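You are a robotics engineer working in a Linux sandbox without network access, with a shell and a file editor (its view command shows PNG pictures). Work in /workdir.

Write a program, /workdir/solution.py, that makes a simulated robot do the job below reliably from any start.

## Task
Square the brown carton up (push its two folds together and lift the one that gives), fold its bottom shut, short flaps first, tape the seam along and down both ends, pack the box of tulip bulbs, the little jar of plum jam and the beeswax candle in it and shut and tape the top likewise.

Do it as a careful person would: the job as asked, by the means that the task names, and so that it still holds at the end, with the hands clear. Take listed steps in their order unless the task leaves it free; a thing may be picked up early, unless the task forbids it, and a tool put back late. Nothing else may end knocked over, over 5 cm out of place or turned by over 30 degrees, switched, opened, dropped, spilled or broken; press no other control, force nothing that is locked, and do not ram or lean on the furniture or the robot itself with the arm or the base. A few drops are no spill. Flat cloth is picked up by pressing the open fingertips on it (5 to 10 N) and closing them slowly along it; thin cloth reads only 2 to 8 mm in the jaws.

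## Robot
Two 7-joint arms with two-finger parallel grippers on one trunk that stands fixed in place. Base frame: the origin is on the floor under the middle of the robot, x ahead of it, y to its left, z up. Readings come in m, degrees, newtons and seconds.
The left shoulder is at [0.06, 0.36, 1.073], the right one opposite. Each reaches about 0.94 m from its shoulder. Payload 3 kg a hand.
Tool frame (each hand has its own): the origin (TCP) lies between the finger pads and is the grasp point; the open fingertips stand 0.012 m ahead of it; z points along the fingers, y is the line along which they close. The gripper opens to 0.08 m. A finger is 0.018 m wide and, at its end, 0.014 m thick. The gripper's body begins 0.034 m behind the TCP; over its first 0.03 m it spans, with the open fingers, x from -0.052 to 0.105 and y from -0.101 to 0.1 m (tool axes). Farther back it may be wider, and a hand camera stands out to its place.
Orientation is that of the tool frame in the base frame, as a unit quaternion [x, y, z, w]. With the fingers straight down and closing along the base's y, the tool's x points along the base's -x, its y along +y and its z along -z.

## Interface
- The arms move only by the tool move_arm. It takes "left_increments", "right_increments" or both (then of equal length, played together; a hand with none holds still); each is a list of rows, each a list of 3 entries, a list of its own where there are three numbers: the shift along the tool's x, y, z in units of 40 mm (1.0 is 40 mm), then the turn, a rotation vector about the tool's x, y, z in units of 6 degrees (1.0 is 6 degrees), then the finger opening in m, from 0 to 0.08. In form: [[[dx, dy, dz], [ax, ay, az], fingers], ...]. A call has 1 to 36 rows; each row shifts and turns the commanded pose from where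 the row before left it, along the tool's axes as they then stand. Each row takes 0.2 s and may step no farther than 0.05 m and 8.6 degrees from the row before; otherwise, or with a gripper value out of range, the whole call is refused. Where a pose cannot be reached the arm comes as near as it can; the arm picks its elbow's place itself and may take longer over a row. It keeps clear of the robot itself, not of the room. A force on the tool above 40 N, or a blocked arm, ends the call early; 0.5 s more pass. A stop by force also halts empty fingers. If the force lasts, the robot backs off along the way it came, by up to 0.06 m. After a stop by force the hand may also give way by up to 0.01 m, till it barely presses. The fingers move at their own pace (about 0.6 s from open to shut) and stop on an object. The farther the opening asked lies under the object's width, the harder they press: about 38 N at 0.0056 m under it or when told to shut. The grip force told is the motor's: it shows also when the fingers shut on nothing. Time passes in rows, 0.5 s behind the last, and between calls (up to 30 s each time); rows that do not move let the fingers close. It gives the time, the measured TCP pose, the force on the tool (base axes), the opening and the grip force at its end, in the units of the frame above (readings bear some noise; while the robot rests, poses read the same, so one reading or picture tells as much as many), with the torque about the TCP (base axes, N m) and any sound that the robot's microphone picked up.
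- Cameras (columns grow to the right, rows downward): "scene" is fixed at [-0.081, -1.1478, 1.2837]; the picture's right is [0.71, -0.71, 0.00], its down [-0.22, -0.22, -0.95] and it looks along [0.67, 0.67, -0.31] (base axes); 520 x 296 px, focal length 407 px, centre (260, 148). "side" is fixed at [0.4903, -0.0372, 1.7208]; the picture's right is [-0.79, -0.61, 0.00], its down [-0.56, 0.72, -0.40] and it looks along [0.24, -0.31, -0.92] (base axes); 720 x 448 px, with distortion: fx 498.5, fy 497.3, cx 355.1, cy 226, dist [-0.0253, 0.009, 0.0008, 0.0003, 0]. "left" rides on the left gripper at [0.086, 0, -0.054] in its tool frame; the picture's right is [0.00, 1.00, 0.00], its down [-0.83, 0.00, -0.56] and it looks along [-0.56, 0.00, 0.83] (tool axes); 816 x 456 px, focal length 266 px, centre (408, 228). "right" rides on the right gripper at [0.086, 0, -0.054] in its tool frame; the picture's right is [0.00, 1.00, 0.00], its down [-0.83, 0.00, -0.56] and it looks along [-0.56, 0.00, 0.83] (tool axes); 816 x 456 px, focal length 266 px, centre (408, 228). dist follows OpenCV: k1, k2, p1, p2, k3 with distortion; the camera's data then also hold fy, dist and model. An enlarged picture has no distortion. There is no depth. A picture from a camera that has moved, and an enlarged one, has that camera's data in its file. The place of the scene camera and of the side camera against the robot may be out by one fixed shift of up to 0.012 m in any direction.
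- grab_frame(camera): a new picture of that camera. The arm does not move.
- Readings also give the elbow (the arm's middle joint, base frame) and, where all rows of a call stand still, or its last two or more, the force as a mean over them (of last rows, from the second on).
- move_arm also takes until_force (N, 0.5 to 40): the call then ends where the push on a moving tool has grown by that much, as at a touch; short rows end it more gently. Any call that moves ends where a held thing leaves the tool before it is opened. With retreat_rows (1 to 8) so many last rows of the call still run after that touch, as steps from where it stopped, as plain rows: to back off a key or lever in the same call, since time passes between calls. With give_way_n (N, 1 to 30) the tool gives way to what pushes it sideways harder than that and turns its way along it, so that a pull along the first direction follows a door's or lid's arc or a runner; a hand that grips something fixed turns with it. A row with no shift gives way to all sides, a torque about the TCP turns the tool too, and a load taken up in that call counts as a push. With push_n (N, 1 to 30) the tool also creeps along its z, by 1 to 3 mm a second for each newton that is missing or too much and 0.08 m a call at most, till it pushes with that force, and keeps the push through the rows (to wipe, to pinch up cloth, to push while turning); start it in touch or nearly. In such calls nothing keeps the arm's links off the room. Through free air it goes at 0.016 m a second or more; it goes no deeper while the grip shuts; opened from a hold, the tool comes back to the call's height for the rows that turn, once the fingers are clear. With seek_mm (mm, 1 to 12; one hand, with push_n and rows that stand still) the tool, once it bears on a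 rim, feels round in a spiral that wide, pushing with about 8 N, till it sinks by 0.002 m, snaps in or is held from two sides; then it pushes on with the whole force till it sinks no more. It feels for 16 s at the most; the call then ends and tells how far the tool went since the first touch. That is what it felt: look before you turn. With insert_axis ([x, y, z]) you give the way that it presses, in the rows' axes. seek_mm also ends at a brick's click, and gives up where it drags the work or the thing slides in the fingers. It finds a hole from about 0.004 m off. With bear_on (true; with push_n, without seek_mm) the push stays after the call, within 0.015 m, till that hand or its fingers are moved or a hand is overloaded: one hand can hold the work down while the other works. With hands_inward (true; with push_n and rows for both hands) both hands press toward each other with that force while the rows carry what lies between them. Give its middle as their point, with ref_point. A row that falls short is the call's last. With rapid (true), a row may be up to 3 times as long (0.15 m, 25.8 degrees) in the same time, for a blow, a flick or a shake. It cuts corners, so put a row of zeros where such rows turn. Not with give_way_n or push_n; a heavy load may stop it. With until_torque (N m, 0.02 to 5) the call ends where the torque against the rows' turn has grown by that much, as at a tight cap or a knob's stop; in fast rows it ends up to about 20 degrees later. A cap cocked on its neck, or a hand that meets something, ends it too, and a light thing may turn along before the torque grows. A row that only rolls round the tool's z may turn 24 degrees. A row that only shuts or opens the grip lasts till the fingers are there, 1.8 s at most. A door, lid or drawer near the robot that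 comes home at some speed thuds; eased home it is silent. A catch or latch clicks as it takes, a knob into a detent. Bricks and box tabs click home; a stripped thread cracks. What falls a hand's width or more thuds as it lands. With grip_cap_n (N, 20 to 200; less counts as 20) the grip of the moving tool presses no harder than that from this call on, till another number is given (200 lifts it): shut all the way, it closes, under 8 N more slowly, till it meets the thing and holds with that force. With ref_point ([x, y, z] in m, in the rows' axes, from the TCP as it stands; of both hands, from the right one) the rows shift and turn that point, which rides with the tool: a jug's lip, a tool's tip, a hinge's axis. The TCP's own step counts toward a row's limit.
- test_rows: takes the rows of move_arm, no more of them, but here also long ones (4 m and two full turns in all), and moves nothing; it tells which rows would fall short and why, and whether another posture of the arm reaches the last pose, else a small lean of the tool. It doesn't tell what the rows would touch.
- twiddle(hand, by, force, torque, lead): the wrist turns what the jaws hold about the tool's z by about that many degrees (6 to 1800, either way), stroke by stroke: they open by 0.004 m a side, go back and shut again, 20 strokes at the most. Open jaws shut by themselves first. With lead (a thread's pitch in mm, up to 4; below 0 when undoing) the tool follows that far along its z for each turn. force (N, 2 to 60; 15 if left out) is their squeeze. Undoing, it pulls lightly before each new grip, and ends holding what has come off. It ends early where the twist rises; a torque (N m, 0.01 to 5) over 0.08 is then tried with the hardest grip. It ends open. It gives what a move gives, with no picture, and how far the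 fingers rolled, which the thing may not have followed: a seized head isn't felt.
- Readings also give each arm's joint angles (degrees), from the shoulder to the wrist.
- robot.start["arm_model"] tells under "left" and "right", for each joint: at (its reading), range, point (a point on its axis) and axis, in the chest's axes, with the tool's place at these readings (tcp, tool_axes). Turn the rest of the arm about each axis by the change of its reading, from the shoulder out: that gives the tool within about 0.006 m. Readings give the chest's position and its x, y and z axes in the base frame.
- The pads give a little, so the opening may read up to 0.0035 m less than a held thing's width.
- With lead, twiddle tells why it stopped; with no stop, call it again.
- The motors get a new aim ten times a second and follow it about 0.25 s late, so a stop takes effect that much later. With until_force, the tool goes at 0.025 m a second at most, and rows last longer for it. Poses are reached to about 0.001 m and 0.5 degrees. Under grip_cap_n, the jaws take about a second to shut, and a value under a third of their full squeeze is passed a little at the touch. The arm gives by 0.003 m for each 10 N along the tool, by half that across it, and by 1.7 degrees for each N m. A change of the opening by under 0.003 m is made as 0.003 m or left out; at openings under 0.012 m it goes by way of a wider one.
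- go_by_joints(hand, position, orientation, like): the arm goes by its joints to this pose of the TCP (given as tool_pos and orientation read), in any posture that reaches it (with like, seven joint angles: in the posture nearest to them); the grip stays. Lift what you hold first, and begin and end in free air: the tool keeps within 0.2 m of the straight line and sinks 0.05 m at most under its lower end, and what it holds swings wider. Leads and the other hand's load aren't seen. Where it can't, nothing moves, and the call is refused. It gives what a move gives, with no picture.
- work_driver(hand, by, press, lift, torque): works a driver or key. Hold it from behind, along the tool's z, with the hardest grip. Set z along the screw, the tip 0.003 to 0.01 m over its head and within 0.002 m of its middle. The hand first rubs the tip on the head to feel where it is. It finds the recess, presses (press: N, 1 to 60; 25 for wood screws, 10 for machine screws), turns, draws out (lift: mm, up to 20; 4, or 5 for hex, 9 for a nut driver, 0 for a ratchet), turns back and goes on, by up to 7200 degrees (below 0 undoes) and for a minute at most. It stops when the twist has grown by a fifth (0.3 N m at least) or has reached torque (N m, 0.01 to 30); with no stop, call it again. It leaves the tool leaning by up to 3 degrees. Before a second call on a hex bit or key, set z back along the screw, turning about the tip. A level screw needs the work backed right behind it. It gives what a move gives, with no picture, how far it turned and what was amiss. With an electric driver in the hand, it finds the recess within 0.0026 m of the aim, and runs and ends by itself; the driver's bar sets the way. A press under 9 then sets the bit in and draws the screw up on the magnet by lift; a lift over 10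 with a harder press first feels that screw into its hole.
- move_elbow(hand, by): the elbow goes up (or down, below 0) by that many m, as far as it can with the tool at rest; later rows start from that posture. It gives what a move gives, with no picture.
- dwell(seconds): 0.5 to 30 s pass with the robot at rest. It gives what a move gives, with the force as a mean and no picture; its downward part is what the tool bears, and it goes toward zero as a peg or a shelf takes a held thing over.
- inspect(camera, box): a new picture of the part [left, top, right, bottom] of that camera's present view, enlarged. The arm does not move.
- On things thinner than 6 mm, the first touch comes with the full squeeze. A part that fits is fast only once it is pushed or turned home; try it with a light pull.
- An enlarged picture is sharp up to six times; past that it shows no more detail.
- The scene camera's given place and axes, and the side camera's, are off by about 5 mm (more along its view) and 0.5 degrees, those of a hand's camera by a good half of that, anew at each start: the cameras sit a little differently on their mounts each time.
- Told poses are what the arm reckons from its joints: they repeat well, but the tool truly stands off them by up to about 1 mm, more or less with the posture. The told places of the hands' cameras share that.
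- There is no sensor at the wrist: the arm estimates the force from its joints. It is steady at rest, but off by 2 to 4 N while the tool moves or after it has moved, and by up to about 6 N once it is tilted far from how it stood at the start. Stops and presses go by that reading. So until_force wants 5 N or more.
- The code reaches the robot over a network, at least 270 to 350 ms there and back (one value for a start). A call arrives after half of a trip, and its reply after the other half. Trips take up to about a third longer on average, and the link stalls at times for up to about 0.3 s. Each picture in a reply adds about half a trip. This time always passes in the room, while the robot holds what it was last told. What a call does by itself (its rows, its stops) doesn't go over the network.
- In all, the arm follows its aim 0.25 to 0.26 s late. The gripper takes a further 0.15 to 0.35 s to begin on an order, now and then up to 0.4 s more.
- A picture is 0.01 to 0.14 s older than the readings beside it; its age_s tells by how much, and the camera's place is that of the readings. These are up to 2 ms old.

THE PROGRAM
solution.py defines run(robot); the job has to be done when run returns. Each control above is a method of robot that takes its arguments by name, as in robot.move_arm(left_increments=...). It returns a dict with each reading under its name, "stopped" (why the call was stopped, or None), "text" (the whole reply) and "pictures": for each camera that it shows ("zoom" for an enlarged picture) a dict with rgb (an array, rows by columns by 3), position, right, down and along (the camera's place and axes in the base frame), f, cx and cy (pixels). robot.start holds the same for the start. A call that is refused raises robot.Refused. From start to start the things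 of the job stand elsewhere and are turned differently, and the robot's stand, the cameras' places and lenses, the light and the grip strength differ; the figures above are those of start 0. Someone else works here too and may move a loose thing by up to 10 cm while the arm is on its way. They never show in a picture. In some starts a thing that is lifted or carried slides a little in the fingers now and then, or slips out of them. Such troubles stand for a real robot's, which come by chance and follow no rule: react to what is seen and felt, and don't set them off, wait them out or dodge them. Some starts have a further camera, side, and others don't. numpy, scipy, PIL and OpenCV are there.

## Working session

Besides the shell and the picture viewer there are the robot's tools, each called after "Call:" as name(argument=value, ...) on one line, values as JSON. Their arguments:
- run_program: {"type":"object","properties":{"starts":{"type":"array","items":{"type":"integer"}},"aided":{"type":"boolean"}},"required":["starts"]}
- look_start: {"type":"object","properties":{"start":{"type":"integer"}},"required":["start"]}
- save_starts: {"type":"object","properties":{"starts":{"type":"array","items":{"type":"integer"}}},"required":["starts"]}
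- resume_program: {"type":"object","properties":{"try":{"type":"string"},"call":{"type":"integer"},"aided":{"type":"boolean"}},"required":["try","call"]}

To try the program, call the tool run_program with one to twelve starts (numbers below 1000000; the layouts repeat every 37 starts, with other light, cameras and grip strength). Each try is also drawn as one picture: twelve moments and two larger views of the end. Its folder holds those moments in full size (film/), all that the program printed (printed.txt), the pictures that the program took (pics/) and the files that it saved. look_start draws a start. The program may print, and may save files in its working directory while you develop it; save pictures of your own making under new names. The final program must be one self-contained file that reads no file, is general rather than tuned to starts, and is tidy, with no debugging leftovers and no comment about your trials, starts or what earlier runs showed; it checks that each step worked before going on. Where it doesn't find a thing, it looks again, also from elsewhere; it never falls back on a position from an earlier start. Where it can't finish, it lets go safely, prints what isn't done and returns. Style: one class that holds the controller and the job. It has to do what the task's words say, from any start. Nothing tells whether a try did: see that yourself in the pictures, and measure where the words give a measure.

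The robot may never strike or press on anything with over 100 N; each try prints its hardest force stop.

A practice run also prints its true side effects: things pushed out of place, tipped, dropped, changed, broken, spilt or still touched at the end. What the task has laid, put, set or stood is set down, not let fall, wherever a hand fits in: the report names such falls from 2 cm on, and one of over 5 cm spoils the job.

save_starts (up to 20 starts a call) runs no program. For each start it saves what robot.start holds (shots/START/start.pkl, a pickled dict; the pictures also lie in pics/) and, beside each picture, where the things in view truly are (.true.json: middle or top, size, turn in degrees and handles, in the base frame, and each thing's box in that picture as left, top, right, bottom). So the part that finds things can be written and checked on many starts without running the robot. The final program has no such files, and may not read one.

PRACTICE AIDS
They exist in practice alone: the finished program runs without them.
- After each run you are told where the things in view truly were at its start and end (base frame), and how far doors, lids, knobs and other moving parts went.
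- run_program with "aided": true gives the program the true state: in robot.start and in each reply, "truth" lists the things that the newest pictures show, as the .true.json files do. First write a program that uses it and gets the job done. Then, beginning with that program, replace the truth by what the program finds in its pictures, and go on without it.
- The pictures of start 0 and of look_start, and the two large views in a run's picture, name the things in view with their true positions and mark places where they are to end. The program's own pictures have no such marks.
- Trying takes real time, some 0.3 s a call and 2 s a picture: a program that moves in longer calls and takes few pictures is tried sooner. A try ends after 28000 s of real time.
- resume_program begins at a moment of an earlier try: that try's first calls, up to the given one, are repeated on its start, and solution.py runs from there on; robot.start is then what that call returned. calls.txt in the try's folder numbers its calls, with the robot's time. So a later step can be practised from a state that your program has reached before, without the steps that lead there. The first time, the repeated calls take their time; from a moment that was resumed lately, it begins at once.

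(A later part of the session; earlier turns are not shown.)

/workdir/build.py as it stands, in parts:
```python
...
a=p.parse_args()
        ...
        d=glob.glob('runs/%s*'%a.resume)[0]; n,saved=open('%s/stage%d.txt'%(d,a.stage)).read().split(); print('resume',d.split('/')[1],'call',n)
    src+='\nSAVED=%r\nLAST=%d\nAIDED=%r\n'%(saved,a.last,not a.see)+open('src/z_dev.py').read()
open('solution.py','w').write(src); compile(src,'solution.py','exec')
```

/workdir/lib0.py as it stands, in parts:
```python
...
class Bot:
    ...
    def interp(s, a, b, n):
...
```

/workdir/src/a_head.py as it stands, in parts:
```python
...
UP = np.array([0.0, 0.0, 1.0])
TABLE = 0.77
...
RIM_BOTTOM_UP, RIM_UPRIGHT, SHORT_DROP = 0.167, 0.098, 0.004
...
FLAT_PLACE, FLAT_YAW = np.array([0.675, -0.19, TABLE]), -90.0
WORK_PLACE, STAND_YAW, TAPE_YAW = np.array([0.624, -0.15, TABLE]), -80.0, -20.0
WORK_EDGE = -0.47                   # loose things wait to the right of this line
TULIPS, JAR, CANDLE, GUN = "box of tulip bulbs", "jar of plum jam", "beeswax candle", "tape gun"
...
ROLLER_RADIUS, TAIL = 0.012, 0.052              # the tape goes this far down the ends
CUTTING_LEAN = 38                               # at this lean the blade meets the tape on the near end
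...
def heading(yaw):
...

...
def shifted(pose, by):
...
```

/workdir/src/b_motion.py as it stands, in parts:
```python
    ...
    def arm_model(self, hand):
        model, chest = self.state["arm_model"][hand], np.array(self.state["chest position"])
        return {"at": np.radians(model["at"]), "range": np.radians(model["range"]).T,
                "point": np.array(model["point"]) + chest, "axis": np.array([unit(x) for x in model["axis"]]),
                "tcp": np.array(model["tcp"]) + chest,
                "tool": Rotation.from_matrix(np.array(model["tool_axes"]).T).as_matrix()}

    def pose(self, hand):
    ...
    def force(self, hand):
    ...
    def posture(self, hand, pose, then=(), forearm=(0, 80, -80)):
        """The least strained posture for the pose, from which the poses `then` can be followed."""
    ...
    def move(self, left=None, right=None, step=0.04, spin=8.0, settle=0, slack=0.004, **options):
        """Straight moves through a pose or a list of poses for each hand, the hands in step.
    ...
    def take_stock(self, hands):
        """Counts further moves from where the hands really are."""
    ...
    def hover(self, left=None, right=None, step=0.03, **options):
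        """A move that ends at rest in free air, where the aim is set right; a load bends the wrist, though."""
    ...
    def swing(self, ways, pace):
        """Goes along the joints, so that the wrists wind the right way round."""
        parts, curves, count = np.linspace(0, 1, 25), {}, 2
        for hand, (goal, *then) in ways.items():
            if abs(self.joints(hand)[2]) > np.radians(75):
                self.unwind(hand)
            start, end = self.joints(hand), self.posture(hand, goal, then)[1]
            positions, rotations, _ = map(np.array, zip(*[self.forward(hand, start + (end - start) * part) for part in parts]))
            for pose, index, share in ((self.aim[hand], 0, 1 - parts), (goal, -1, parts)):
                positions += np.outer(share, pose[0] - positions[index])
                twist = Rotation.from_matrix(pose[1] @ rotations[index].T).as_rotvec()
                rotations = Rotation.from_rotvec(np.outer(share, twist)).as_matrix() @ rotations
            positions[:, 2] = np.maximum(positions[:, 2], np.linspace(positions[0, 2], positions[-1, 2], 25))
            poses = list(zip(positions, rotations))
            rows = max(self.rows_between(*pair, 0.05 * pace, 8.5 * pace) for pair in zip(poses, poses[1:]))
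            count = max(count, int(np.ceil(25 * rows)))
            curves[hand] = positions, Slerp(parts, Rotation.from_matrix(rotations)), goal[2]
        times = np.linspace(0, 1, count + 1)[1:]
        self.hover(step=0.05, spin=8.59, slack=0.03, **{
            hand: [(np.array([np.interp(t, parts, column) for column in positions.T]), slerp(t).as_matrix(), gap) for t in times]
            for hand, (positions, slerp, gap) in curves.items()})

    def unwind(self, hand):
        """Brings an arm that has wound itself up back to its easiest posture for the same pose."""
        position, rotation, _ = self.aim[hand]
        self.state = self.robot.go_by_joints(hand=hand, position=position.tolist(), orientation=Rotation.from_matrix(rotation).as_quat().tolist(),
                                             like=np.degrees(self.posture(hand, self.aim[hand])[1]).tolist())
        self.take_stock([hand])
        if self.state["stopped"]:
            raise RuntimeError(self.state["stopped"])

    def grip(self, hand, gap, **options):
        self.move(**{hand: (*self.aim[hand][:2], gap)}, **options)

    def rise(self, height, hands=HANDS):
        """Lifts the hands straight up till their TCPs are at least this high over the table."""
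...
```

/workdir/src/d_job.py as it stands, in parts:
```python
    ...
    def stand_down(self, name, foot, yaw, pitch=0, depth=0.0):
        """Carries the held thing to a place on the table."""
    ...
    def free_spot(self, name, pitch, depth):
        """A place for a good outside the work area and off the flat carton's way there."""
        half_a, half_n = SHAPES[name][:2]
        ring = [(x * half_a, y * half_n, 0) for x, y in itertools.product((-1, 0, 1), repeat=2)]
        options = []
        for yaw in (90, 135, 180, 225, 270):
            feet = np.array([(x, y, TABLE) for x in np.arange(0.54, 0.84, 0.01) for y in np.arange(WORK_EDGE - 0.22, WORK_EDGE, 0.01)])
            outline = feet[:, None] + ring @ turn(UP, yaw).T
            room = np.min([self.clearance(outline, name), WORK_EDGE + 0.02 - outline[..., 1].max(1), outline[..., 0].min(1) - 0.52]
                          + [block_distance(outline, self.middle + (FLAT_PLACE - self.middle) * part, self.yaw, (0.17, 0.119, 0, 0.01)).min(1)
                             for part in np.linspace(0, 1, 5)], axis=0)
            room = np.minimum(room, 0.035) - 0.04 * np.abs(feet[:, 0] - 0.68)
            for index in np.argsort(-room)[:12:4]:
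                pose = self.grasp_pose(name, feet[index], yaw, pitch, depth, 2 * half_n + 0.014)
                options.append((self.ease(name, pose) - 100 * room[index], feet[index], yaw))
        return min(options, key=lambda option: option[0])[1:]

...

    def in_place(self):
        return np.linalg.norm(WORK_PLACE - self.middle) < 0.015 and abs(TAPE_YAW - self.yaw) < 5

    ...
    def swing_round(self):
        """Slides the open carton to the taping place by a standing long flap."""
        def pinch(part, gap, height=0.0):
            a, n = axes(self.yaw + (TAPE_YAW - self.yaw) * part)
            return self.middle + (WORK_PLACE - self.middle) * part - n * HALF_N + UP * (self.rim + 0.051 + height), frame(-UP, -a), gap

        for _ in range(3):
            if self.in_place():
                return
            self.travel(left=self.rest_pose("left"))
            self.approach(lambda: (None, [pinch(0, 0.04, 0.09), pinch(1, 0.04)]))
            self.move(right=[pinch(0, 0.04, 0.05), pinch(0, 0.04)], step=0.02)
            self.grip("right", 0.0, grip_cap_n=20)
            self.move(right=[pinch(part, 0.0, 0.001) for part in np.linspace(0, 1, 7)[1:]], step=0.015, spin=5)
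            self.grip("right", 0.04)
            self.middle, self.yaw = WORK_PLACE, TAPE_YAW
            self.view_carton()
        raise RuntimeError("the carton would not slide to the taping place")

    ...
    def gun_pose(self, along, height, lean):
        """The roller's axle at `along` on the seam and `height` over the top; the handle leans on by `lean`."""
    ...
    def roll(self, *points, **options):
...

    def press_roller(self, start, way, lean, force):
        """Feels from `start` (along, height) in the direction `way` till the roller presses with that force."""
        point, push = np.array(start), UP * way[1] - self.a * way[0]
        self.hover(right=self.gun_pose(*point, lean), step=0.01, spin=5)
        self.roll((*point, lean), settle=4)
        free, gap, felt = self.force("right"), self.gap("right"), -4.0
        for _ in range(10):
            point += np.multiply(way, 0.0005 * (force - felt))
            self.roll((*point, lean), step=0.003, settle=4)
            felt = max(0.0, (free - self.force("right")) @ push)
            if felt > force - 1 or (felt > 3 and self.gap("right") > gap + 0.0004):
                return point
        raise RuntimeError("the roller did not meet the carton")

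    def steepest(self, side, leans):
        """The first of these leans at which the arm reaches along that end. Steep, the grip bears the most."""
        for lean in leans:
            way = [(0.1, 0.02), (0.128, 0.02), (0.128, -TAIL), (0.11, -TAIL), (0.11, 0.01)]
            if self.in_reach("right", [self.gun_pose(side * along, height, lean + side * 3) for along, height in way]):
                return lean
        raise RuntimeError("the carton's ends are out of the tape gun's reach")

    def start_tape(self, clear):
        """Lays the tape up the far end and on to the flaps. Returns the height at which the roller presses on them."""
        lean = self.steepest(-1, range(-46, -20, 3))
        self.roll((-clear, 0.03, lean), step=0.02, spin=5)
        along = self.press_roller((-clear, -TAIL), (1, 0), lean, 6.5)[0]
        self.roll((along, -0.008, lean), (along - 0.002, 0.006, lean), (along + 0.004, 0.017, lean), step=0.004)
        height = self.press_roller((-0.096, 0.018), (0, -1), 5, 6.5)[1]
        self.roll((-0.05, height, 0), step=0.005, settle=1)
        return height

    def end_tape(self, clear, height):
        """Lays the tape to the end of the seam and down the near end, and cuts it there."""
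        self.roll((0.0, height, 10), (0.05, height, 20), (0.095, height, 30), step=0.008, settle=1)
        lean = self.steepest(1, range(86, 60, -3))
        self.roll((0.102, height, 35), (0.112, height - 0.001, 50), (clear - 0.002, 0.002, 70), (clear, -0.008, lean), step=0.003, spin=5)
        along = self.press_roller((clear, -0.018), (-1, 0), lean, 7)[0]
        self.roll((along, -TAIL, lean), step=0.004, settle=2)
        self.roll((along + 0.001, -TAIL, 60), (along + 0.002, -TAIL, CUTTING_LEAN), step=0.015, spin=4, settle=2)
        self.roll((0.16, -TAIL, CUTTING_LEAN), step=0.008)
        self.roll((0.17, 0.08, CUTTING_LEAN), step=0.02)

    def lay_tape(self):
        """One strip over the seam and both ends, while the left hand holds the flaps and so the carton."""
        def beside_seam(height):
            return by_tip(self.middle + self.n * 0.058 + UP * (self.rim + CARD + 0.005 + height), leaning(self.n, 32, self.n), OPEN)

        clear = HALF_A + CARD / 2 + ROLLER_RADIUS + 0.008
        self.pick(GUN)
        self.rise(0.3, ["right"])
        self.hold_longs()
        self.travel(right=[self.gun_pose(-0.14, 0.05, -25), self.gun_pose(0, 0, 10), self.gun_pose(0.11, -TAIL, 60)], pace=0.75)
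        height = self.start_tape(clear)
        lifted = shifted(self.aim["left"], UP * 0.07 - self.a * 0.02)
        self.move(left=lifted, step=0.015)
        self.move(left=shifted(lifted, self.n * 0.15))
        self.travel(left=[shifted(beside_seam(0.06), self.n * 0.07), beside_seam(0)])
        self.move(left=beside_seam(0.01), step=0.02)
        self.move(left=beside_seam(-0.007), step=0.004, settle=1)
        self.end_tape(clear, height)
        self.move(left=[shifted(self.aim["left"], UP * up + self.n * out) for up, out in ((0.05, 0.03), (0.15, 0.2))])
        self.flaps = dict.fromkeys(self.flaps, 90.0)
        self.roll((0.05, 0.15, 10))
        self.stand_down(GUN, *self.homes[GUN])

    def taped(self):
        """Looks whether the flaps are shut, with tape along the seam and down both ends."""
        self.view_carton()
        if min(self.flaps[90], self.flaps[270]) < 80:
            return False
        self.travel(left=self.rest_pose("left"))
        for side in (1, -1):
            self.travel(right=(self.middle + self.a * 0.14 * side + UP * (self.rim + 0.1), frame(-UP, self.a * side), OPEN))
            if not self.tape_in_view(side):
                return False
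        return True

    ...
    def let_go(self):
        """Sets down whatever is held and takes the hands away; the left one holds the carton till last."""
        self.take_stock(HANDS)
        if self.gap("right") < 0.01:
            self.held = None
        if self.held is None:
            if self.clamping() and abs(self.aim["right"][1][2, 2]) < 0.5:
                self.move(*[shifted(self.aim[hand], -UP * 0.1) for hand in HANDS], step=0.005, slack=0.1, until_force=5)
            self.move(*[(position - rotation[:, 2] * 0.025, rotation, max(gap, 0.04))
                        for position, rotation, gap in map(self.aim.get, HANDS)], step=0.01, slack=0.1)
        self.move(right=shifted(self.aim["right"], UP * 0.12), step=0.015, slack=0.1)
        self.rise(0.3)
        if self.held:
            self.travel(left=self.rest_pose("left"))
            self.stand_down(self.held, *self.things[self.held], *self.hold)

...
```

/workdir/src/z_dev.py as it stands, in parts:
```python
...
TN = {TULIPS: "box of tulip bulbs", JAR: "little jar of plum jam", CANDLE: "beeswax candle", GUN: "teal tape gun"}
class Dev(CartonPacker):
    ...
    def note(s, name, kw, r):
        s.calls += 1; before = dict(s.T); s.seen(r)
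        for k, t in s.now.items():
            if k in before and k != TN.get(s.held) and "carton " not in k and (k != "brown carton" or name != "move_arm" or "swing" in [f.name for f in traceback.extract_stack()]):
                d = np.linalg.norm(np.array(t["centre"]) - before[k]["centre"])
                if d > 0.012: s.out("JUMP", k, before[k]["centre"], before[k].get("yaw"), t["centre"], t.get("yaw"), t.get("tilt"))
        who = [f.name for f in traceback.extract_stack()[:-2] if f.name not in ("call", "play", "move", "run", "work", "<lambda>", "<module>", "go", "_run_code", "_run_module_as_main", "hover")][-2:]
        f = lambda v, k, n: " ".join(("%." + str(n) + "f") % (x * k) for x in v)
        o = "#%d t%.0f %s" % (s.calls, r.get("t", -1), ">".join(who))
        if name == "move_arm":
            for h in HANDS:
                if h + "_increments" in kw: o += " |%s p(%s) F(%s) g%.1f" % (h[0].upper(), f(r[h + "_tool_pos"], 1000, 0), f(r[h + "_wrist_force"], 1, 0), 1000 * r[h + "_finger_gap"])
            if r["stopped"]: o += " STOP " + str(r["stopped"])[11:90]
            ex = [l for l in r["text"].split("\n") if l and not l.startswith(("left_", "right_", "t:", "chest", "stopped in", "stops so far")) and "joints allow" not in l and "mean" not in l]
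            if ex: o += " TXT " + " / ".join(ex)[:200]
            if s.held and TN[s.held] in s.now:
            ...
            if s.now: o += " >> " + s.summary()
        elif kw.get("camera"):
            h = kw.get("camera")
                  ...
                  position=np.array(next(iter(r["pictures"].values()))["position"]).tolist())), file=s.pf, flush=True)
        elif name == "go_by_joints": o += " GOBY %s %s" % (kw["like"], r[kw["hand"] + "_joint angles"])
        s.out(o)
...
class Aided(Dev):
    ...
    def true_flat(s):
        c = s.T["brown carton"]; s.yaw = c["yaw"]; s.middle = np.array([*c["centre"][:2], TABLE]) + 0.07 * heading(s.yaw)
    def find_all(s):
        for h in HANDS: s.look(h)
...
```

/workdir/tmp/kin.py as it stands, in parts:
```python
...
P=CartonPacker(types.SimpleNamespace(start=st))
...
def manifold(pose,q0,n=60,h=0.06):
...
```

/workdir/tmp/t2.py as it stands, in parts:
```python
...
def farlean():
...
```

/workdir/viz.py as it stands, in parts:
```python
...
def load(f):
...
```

```bash
cd /workdir && cat > tmp/t3.py <<'E'
exec(open('/workdir/tmp/t2.py').read().split('for y in')[0])
def nat(pt):
    M=manifold(P.gun_pose(*pt),np.radians([10,0,20,169,153,70,-80]),n=25,h=0.1)
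    q=min(M,key=lambda q:abs(q[2])); return np.degrees(q)
for x,y,yaw in ((0.615,-0.152,-18),(0.63,-0.15,-18),(0.63,-0.12,-15),(0.64,-0.14,-18),(0.64,-0.17,-21),(0.625,-0.11,-13)):
    P.middle=np.array([x,y,TABLE]); P.yaw=yaw; print(x,y,yaw,'far',farlean())
    for lean in (82,72,62):
        o=[]
        for P.rim in (RIM_BOTTOM_UP,RIM_UPRIGHT):
            for h in (0,-TAIL):
                q=nat((0.123,h,lean)); o.append('j2 %3.0f j4 %.0f j5 %.0f'%(q[1],q[3],q[4]))
        print('   ',lean,' | '.join(o))
E
python3 tmp/t3.py; grep -E 'press_roller|start_tape|end_tape' runs/077_start5/log.txt | sed 's/ >> .*//;s/h([-0-9 ]*)//;s/TXT right hand.*HELD/OOR/' | sed -n '1,32p' | cut -c1-150
```

```text
0.615 -0.152 -18 far -42
    82 j2 -22 j4 175 j5 165 | j2  -7 j4 174 j5 165 | j2  -2 j4 174 j5 165 | j2  14 j4 170 j5 164
    72 j2 -28 j4 172 j5 160 | j2 -16 j4 173 j5 161 | j2 -11 j4 173 j5 161 | j2   3 j4 171 j5 161
    62 j2 -31 j4 168 j5 153 | j2 -21 j4 170 j5 155 | j2 -17 j4 170 j5 156 | j2  -4 j4 170 j5 156
0.63 -0.15 -18 far -38
    82 j2 -19 j4 173 j5 163 | j2  -5 j4 172 j5 163 | j2  -1 j4 171 j5 163 | j2  14 j4 168 j5 162
    72 j2 -25 j4 170 j5 158 | j2 -14 j4 171 j5 159 | j2  -9 j4 170 j5 159 | j2   5 j4 169 j5 159
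    62 j2 -28 j4 166 j5 151 | j2 -19 j4 168 j5 153 | j2 -15 j4 168 j5 154 | j2  -3 j4 167 j5 155
0.63 -0.12 -15 far -36
    82 j2 -18 j4 171 j5 161 | j2  -4 j4 171 j5 161 | j2   0 j4 170 j5 161 | j2  15 j4 167 j5 160
    72 j2 -23 j4 168 j5 156 | j2 -12 j4 169 j5 158 | j2  -8 j4 169 j5 158 | j2   5 j4 167 j5 158
    62 j2 -26 j4 165 j5 149 | j2 -17 j4 166 j5 152 | j2 -13 j4 166 j5 152 | j2  -1 j4 166 j5 153
0.64 -0.14 -18 far -36
    82 j2 -17 j4 170 j5 163 | j2  -4 j4 170 j5 163 | j2   1 j4 169 j5 163 | j2  15 j4 166 j5 162
    72 j2 -22 j4 167 j5 159 | j2 -11 j4 168 j5 160 | j2  -7 j4 168 j5 160 | j2   6 j4 166 j5 160
    62 j2 -25 j4 164 j5 152 | j2 -16 j4 165 j5 154 | j2 -13 j4 166 j5 154 | j2  -1 j4 165 j5 155
0.64 -0.17 -21 far -38
    82 j2 -18 j4 172 j5 165 | j2  -5 j4 171 j5 165 | j2   0 j4 170 j5 165 | j2  14 j4 167 j5 164
    72 j2 -24 j4 169 j5 160 | j2 -13 j4 170 j5 161 | j2  -8 j4 169 j5 161 | j2   5 j4 168 j5 161
    62 j2 -27 j4 165 j5 153 | j2 -18 j4 167 j5 155 | j2 -14 j4 167 j5 156 | j2  -2 j4 166 j5 157
0.625 -0.11 -13 far -34
    82 j2 -18 j4 172 j5 159 | j2  -5 j4 171 j5 159 | j2   0 j4 170 j5 159 | j2  14 j4 167 j5 158
    72 j2 -24 j4 169 j5 154 | j2 -13 j4 170 j5 155 | j2  -8 j4 169 j5 155 | j2   5 j4 168 j5 155
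    62 j2 -27 j4 166 j5 147 | j2 -17 j4 167 j5 149 | j2 -14 j4 167 j5 150 | j2  -2 j4 166 j5 151
#146 t304 start_tape>roll |R p(858 -239 1081) F(0 2 -5) g22.0 HELD(-30 18 9)t90 G20 T(-0.36 0.11 0.02)
#147 t307 start_tape>press_roller |R p(858 -240 997) F(-0 1 -5) g22.0 HELD(-29 18 9)t90 G20 T(-0.34 0.22 0.15)
#148 t309 press_roller>roll |R p(858 -239 998) F(-0 1 -5) g22.0 HELD(-30 18 8)t90 G21 T(-0.13 0.39 0.15)
#149 t311 press_roller>roll |R p(854 -238 998) F(0 1 -5) g22.0 HELD(-29 18 9)t90 G21 T(-0.02 0.32 0.02)
#150 t313 press_roller>roll |R p(852 -237 998) F(1 1 -6) g22.0 HELD(-30 18 9)t90 G20 T(-0.15 0.40 -0.17)
#151 t315 press_roller>roll |R p(849 -236 999) F(5 -1 -6) g22.0 HELD(-30 18 9)t90 G20 T(-0.19 0.35 -0.40)
#152 t319 start_tape>roll |R p(845 -234 1067) F(0 3 -5) g22.0 HELD(-30 18 9)t90 G20 T(-0.18 0.19 0.06)
#153 t323 start_tape>press_roller |R p(723 -188 1132) F(0 1 -4) g22.0 TXT heard: rip HELD(-29 17 10)t90 G20 T(-0.42 -0.04 0.27)
#154 t325 press_roller>roll |R p(723 -189 1132) F(-1 2 -5) g22.0 HELD(-30 17 9)t90 G20 T(-0.44 0.05 0.32)
#155 t327 press_roller>roll |R p(723 -189 1127) F(-2 2 -4) g22.0 HELD(-30 16 10)t90 G20 T(-0.32 -0.26 0.30)
#156 t329 press_roller>roll |R p(723 -189 1125) F(-2 2 2) g22.0 HELD(-29 17 9)t90 G20 T(-0.33 -0.18 0.25)
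#157 t331 start_tape>roll |R p(694 -179 1123) F(1 2 2) g22.0 TXT heard: rip HELD(-29 16 10)t90 G21 T(-0.37 0.02 0.22)
#163 t350 end_tape>roll |R p(474 -97 1115) F(0 3 0) g22.0 TXT heard: rip, rip, rip, rip, rip HELD(-28 16 9)t90 G20 T(-0.32 -0.08 0.22)
#165 t359 end_tape>roll |R p(391 -66 1065) F(-1 3 -4) g22.0 HELD(-27 17 10)t90 G20 T(-0.03 -0.35 0.37)
#166 t363 end_tape>roll |R p(361 -57 1026) F(-0 5 -5) g22.0 OOR(-28 18 9)t90 G20 T(0.14 -0.48 0.44)
#349 t744 start_tape>roll |R p(867 -217 1017) F(0 1 -5) g22.0 HELD(-29 18 9)t91 G20 T(-0.22 0.30 0.02)
#350 t746 start_tape>press_roller |R p(867 -216 936) F(0 1 -3) g22.0 HELD(-30 18 9)t91 G20 T(-0.33 -0.01 0.08)
#351 t748 press_roller>roll |R p(867 -217 936) F(0 2 -3) g22.0 HELD(-29 18 9)t91 G20 T(-0.30 -0.01 0.07)
#352 t750 press_roller>roll |R p(863 -216 936) F(0 2 -5) g22.0 HELD(-29 18 10)t91 G19 T(-0.29 0.29 0.15)
#353 t752 press_roller>roll |R p(859 -215 936) F(1 2 -5) g22.0 HELD(-29 17 9)t91 G20 T(-0.17 0.24 -0.13)
#354 t754 press_roller>roll |R p(857 -214 936) F(3 1 -6) g22.0 TXT heard: rip HELD(-29 18 9)t91 G19 T(0.05 0.43 -0.46)
#355 t756 press_roller>roll |R p(855 -214 936) F(4 1 -6) g22.3 HELD(-29 19 10)t91 G20 T(-0.09 0.41 -0.53)
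#356 t758 press_roller>roll |R p(855 -214 936) F(3 2 -6) g22.3 HELD(-29 18 9)t91 G20 T(-0.20 0.29 -0.51)
#357 t760 press_roller>roll |R p(853 -213 936) F(6 2 -5) g22.3 HELD(-28 19 10)t91 G20 T(-0.38 0.29 -0.72)
#358 t762 press_roller>roll |R p(852 -213 937) F(6 2 -4) g22.3 HELD(-29 19 9)t91 G20 T(-0.39 0.28 -0.78)
#359 t763 press_roller>roll |R p(851 -213 937) F(6 2 -5) g22.7 TXT heard: rip HELD(-29 20 9)t91 G20 T(-0.33 0.25 -0.76)
#360 t768 start_tape>roll |R p(845 -211 1004) F(0 1 -5) g22.0 TXT heard: rip, snap, rip, rip HELD(-30 18 9)t90 G20 T(-0.27 0.50 0.05)
#361 t772 start_tape>press_roller |R p(734 -176 1062) F(0 2 -5) g22.0 HELD(-29 18 9)t90 G20 T(-0.33 -0.25 0.17)
#362 t773 press_roller>roll |R p(734 -175 1062) F(0 1 -6) g22.0 HELD(-29 17 10)t90 G20 T(-0.31 -0.05 0.42)
#363 t776 press_roller>roll |R p(734 -174 1057) F(-1 1 -4) g22.0 HELD(-28 18 10)t90 G20 T(-0.26 -0.23 0.28)
#364 t777 press_roller>roll |R p(734 -176 1055) F(-1 2 -3) g22.0 HELD(-28 18 10)t90 G20 T(-0.14 -0.28 0.23)
#365 t779 press_roller>roll |R p(734 -176 1055) F(-0 2 3) g22.0 HELD(-28 18 10)t90 G20 T(-0.13 -0.27 0.25)
```

```bash
cd /workdir && sed 's/ >> .*//' runs/077_start4/log.txt | sed -n '/^#232/,/^#236/p' | cut -c1-330; sed 's/ >> .*//' runs/077_start4/log.txt | sed -n '/^#263/,/^#270/p' | cut -c1-200; cat > tmp/pics.py <<'E'
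import json,glob,os,numpy as np
def looks(d):
    L=[json.loads(l) for l in open(d+'/looks.jsonl')]
    out=[]; 
    J=[(p,json.load(open(p))) for p in sorted(glob.glob(d+'/pics/*_left.json')+glob.glob(d+'/pics/*_right.json'))]
    k=0
    for l in L:
        if l['cam'] not in('left','right'): continue
        for i in range(k,len(J)):
            p,j=J[i]
            if p.endswith(l['cam']+'.json') and np.allclose(j['position'],l['position'],atol=2e-4) and not os.path.basename(p).startswith('000'):
                l['png']=p[:-4]+'png'; l['camera']=j; out.append(l); k=i+1; break
    return out
if __name__=='__main__':
    import sys
    for d in sys.argv[2:]:
        print(' '.join(l['png'] for l in looks(d) if sys.argv[1] in '>'.join(l['who'])),end=' ')
E
cat runs/077_start4/pics/$(ls runs/077_start4/pics | grep json | tail -1); python3 - <<'E'
import sys; sys.path.insert(0,'/workdir/tmp')
from pics import *; import cv2
T=[]
for s in (4,5,6,9):
    for l in looks('/workdir/runs/077_start%d'%s):
        if 'tape_in_view' in l['who']:
            im=cv2.imread(l['png'])[140:400,280:540].copy(); cv2.putText(im,'%d %d'%(s,l['n']),(2,12),0,0.45,(0,255,255),1); T.append(im)
while len(T)%6: T.append(T[0]*0)
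cv2.imwrite('/workdir/tmp/m.png',np.vstack([np.hstack(T[i:i+6]) for i in range(0,len(T),6)]))
E
```

```text
#232 t533 travel>swing |L p(702 102 1011) F(1 1 1) g79.8
   err left [-0.1 -0.2  1. ] 0.31 deg [5.5, 29.1, 17.3, 88.6, 1.7, 62.7, -87.9]
#233 t537 travel>swing |R p(800 -527 926) F(2 1 2) g79.4
   err right [-3.1  0.  -1.5] 0.15 deg [-6.4, 70.5, -5.2, 26.5, -12.7, 96.1, -53.6]
#234 t-1 find_thing>look
#235 t540 pick>reach_for |R p(800 -527 926) F(2 1 2) g79.4 TXT right hand out of reach, approached as far as the arm can: row 1 (row 1: the arm is stretched; short by 0.026 m and 0.0 degrees)
   err right [-4.   0.1 78.6] 0.26 deg [-6.4, 70.4, -5.2, 26.5, -12.7, 96.1, -53.7]
FAILED (see printed) [5.6, 29.1, 17.3, 88.6, 1.6, 62.8, -87.9] [-6.4, 70.4, -5.2, 26.5, -12.7, 96.1, -53.7]
#236 t-1 attempt>let_go
#263 t-1 true_carton>look
#264 t589 travel>swing |L p(703 103 1010) F(1 2 0) g79.8
   err left [0.3 0.6 0.1] 0.36 deg [23.1, 28.4, -4.5, 88.2, 13.8, 63.8, -95.3]
#265 t592 travel>swing |R p(804 -510 946) F(1 0 0) g79.4 TXT right hand out of reach, approached as far as the arm can: row 10 (row 10: the arm is stretched; short by 0.005 m and 1.0 degrees)
   err right [ 0.2 16.4 18.4] 4.43 deg [-6.1, 68.9, -5.0, 25.9, -9.4, 97.0, -55.8]
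#266 t-1 find_thing>look
#267 t595 pick>reach_for |R p(802 -526 848) F(1 0 1) g79.4
   err right [-2.3  0.7  0.9] 0.26 deg [-5.9, 78.9, -8.5, 22.5, -9.1, 92.0, -52.7]
#268 t-1 find_thing>look
#269 t596 pick>reach_for |R p(802 -526 848) F(1 0 1) g79.4 TXT right hand out of reach, approached as far as the arm can: row 1 (row 1: the arm is stretched; short by 0.005 m and 0.0 degrees)
#270 t599 pick>reach_for |R p(801 -526 807) F(2 0 1) g79.4
{"position": [0.4078, -0.0764, 1.0221], "right": [0.3, 0.9539, -0.0068], "down": [0.789, -0.2442, 0.5637], "along": [0.5361, -0.1745, -0.826], "f": 266.0, "cx": 408.0, "cy": 228.0, "age_s": 0.121}
```

View /workdir/tmp/m.png

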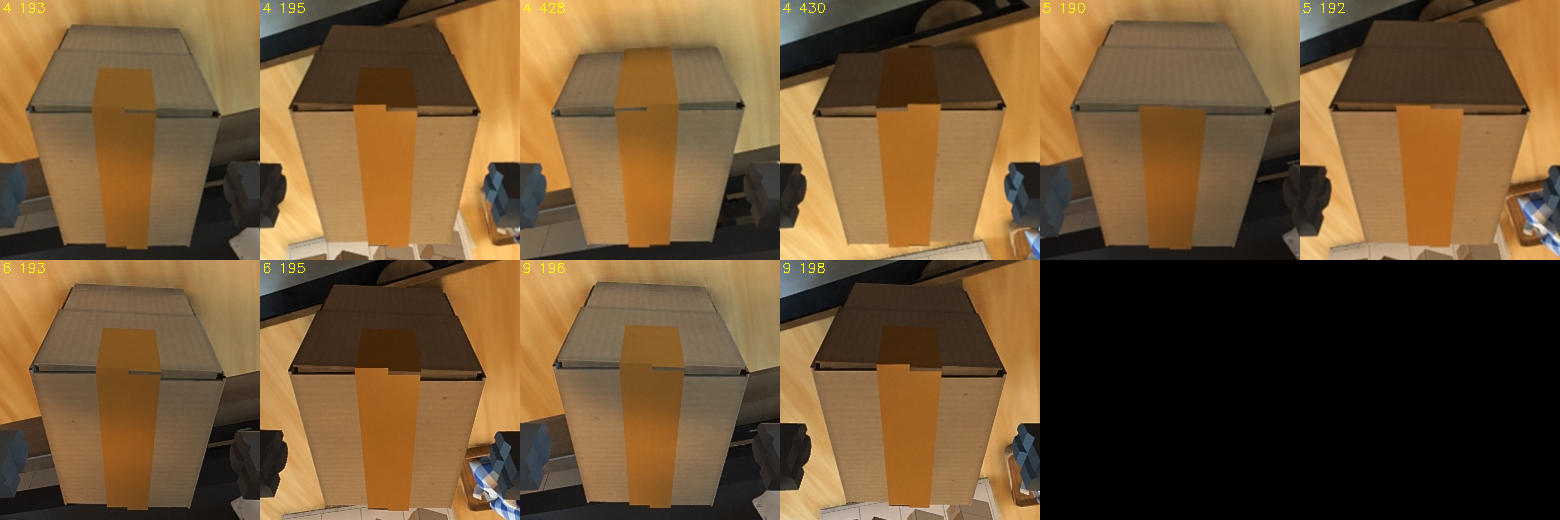

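```bash
cd /workdir && grep -c put_straight runs/077_*/log.txt; python3 - <<'E'
def rep(a,b):
    global s
    assert s.count(a)==1,(s.count(a),a)
    s=s.replace(a,b)
s=open('src/d_job.py').read()
a=s.index('    def press_roller('); b=s.index('    def steepest(')
s=s[:a]+'''    def press_roller(self, start, way, lean, force):
        """Feels from `start` (along, height) in the direction `way` till the roller presses with that force."""
        def load():
            return np.r_[self.force("right"), np.divide(self.state["right_torque"], 0.13)]

        point, push = np.array(start), UP * way[1] - self.a * way[0]
        self.hover(right=self.gun_pose(*point, lean), step=0.01, spin=5)
        self.roll((*point, lean), settle=6)
        lever = self.middle - self.a * point[0] + UP * (self.rim + point[1]) - self.aim["right"][0]
        per_newton = np.r_[push, np.cross(lever, push) / 0.13]
        free, gap, felt = load(), self.gap("right"), -3.0
        for _ in range(10):
            point += np.multiply(way, 0.0005 * (force + 1.5 - felt))
            self.roll((*point, lean), step=0.003, settle=5)
            felt = max(0.0, (free - load()) @ per_newton / (per_newton @ per_newton))
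            if felt > force or (felt > 4 and self.gap("right") > gap + 0.0005):
                return point
        raise RuntimeError("the roller did not meet the carton")

'''+s[b:]
rep("range(-46, -20, 3)","range(-42, -20, 2)")
rep("(1, 0), lean, 6.5)","(1, 0), lean, 5.5)")
rep("(0, -1), 5, 6.5)","(0, -1), 5, 5.5)")
rep("(-1, 0), lean, 7)","(-1, 0), lean, 5.5)")
rep("range(86, 60, -3)","range(76, 55, -3)")
rep("(clear - 0.002, 0.002, 70), (clear, -0.008, lean)","(clear - 0.002, 0.002, lean - 10), (clear, -0.008, lean)")
rep("(0.112, height - 0.001, 50)","(0.112, height - 0.001, 45)")
rep("self.roll((along + 0.001, -TAIL, 60), (along + 0.002, -TAIL, CUTTING_LEAN)","self.roll((along + 0.001, -TAIL, 55), (along + 0.002, -TAIL, CUTTING_LEAN)")
rep("lean + side * 3","lean + side * 2")
rep('''        self.move(left=[shifted(self.aim["left"], UP * up + self.n * out) for up, out in ((0.05, 0.03), (0.15, 0.2))])
        self.flaps = dict.fromkeys(self.flaps, 90.0)
        self.roll((0.05, 0.15, 10))
        self.stand_down(GUN, *self.homes[GUN])
''','''        self.flaps = dict.fromkeys(self.flaps, 90.0)
        self.leave_carton()
        self.stand_down(GUN, *self.homes[GUN])

    def leave_carton(self):
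        """Takes the left hand off the carton, then the gun, and eases the right arm."""
        self.move(left=[shifted(self.aim["left"], UP * up + self.n * out) for up, out in ((0.05, 0.02), (0.12, 0.2))], slack=0.05)
        self.hover(right=self.gun_pose(0.0, 0.13, 5), slack=0.05)
        self.state = self.robot.move_elbow(hand="right", by=0.3)
        joints = self.posture("right", self.aim["right"])[1]
        if np.abs(joints - self.joints("right")).max() > np.radians(30):
            self.by_joints("right", self.aim["right"], joints)
''')
rep('''        self.move(right=shifted(self.aim["right"], UP * 0.12), step=0.015, slack=0.1)
        self.rise(0.3)
''','''        if self.held == GUN and self.aim["right"][1][2, 2] > -0.5:
            self.move(right=shifted(self.aim["right"], UP * 0.12), step=0.015, slack=0.1)
            self.leave_carton()
        self.rise(0.3)
''')
rep("np.arange(0.54, 0.84, 0.01)","np.arange(0.54, 0.80, 0.01)")
rep("np.linalg.norm(WORK_PLACE - self.middle) < 0.015 and abs(TAPE_YAW - self.yaw) < 5","np.linalg.norm(WORK_PLACE - self.middle) < 0.011 and abs(TAPE_YAW - self.yaw) < 3.5")
rep('''        for _ in range(3):
            if self.in_place():
                return
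''','''        for _ in range(3):
            if self.in_place(2):
                return
''')
rep('''    def in_place(self):
        return np.linalg.norm(WORK_PLACE - self.middle) < 0.011 and abs(TAPE_YAW - self.yaw) < 3.5''','''    def in_place(self, leeway=1):
        return np.linalg.norm(WORK_PLACE - self.middle) < 0.011 * leeway and abs(TAPE_YAW - self.yaw) < 3.5 * leeway''')
open('src/d_job.py','w').write(s)

s=open('src/a_head.py').read()
rep("np.array([0.624, -0.15, TABLE]), -80.0, -20.0","np.array([0.633, -0.135, TABLE]), -80.0, -18.0")
open('src/a_head.py','w').write(s)

s=open('src/b_motion.py').read()
rep('''            if abs(self.joints(hand)[2]) > np.radians(75):
                self.unwind(hand)
''','')
a=s.index('    def unwind('); b=s.index('    def grip(')
s=s[:a]+'''    def by_joints(self, hand, pose, joints):
        """The robot's own way to a pose and a posture."""
        self.state = self.robot.go_by_joints(hand=hand, position=pose[0].tolist(), like=np.degrees(joints).tolist(),
                                             orientation=Rotation.from_matrix(pose[1]).as_quat().tolist())
        self.take_stock([hand])
        if self.state["stopped"]:
            raise RuntimeError(self.state["stopped"])

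'''+s[b:]
rep('''        return {"at": np.radians(model["at"]), "range": np.radians(model["range"]).T,''','''        ends = np.radians(model["range"]).T
        ends[0, 3] = np.radians(22)     # the robot does not stretch its elbow any further
        return {"at": np.radians(model["at"]), "range": ends,''')
rep('''        parts, curves, count = np.linspace(0, 1, 25), {}, 2
''','''        parts, curves, postures, count = np.linspace(0, 1, 25), {}, {}, 2
''')
rep('''            curves[hand] = positions, Slerp(parts, Rotation.from_matrix(rotations)), goal[2]
''','''            curves[hand], postures[hand] = (positions, Slerp(parts, Rotation.from_matrix(rotations)), goal[2]), end
''')
rep('''        self.hover(step=0.05, spin=8.59, slack=0.03, **{
            hand: [(np.array([np.interp(t, parts, column) for column in positions.T]), slerp(t).as_matrix(), gap) for t in times]
            for hand, (positions, slerp, gap) in curves.items()})
''','''        try:
            self.hover(step=0.05, spin=8.59, slack=0.03, **{
                hand: [(np.array([np.interp(t, parts, column) for column in positions.T]), slerp(t).as_matrix(), gap) for t in times]
                for hand, (positions, slerp, gap) in curves.items()})
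        except RuntimeError:
            if self.state["stopped"]:
                raise
            for hand, way in ways.items():
                self.by_joints(hand, way[0], postures[hand])
''')
open('src/b_motion.py','w').write(s)

s=open('src/z_dev.py').read()
rep('''        c = s.T["brown carton"]; s.yaw = c["yaw"]; s.middle = np.array([*c["centre"][:2], TABLE]) + 0.07 * heading(s.yaw)
''','''        if "brown carton" in s.now or "brown carton inside" not in s.now: c = s.T["brown carton"]; s.yaw = c["yaw"]; s.middle = np.array([*c["centre"][:2], TABLE]) + 0.07 * heading(s.yaw)
        else: s.out("NO TRUTH")
''')
rep('''(kw["like"], r[''','''(np.round(kw["like"]), r[''')
open('src/z_dev.py','w').write(s)
E
python3 - <<'E'
import json
L=[json.loads(l) for l in open('/workdir/runs/077_start8/looks.jsonl')]
for l in L[12:17]: print(l['n'],{k[13:]:(v.get('centre') or v.get('top'),v.get('yaw')) for k,v in l['truth'].items() if k.startswith('brown') and 'flap' not in k})
print([ (k,v) for k,v in L[14]['truth'].items() if 'inside' in k or 'left wall' in k or 'front bottom' in k])
E
```

```text
runs/077_start4/log.txt:0
runs/077_start5/log.txt:0
runs/077_start6/log.txt:0
runs/077_start8/log.txt:0
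runs/077_start9/log.txt:0
62 {'inside': ([0.642, -0.121, 0.843], -95.0), 'back wall': ([0.672, -0.263, 0.781], None), 'left wall': ([0.686, -0.094, 0.778], None)}
64 {'inside': ([0.642, -0.121, 0.843], -95.0), 'back wall': ([0.672, -0.263, 0.781], None), 'left wall': ([0.686, -0.094, 0.778], None)}
70 {'inside': ([0.586, -0.037, 0.843], -95.0), 'back wall': ([0.616, -0.18, 0.781], None), 'left wall': ([0.631, -0.01, 0.778], None)}
72 {'inside': ([0.586, -0.037, 0.843], -95.0), 'back wall': ([0.616, -0.18, 0.781], None), 'left wall': ([0.631, -0.01, 0.778], None)}
78 {'inside': ([0.53, 0.046, 0.843], -94.0), 'back wall': ([0.562, -0.097, 0.781], None), 'left wall': ([0.575, 0.072, 0.778], None)}
[('brown carton inside', {'name': 'brown carton inside', 'top': [0.586, -0.037, 0.843], 'size': [0.188, 0.128], 'yaw': -95.0}), ('brown carton left wall', {'name': 'brown carton left wall', 'centre': [0.631, -0.01, 0.778], 'moves': 'turns', 'axis': [-1.0, 0.09, 0.0], 'pivot': [0.625, -0.08, 0.779], 'now': 2.0, 'shut_open': [90.0, 0.0]}), ('brown carton front bottom flap', {'name': 'brown carton front bottom flap', 'centre': [0.545, -0.033, 0.772], 'handles': [[0.52, 0.001, 0.772]], 'moves': 'turns', 'axis': [0.09, 1.0, 0.0], 'pivot': [0.58, -0.036, 0.772], 'now': 0.0, 'shut_open': [90.0, 0.0]})]
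```

```bash
cd /workdir && python3 - <<'E'
s=open('src/z_dev.py').read()
a=s.index('        if "brown carton" in s.now or'); b=s.index('    def find_all')
s=s[:a]+'''        c = s.T["brown carton inside"]; s.yaw = c["yaw"]; s.middle = np.array([*c["top"][:2], TABLE]) + 0.07 * heading(s.yaw) + 0.042 * heading(s.yaw + 90)
'''+s[b:]
s=s.replace('''if k in before and k != TN.get(s.held)''','''if k in before and "centre" in t and k != TN.get(s.held)''')
open('src/z_dev.py','w').write(s)
E
python3 build.py
```

```text
(no output)
```

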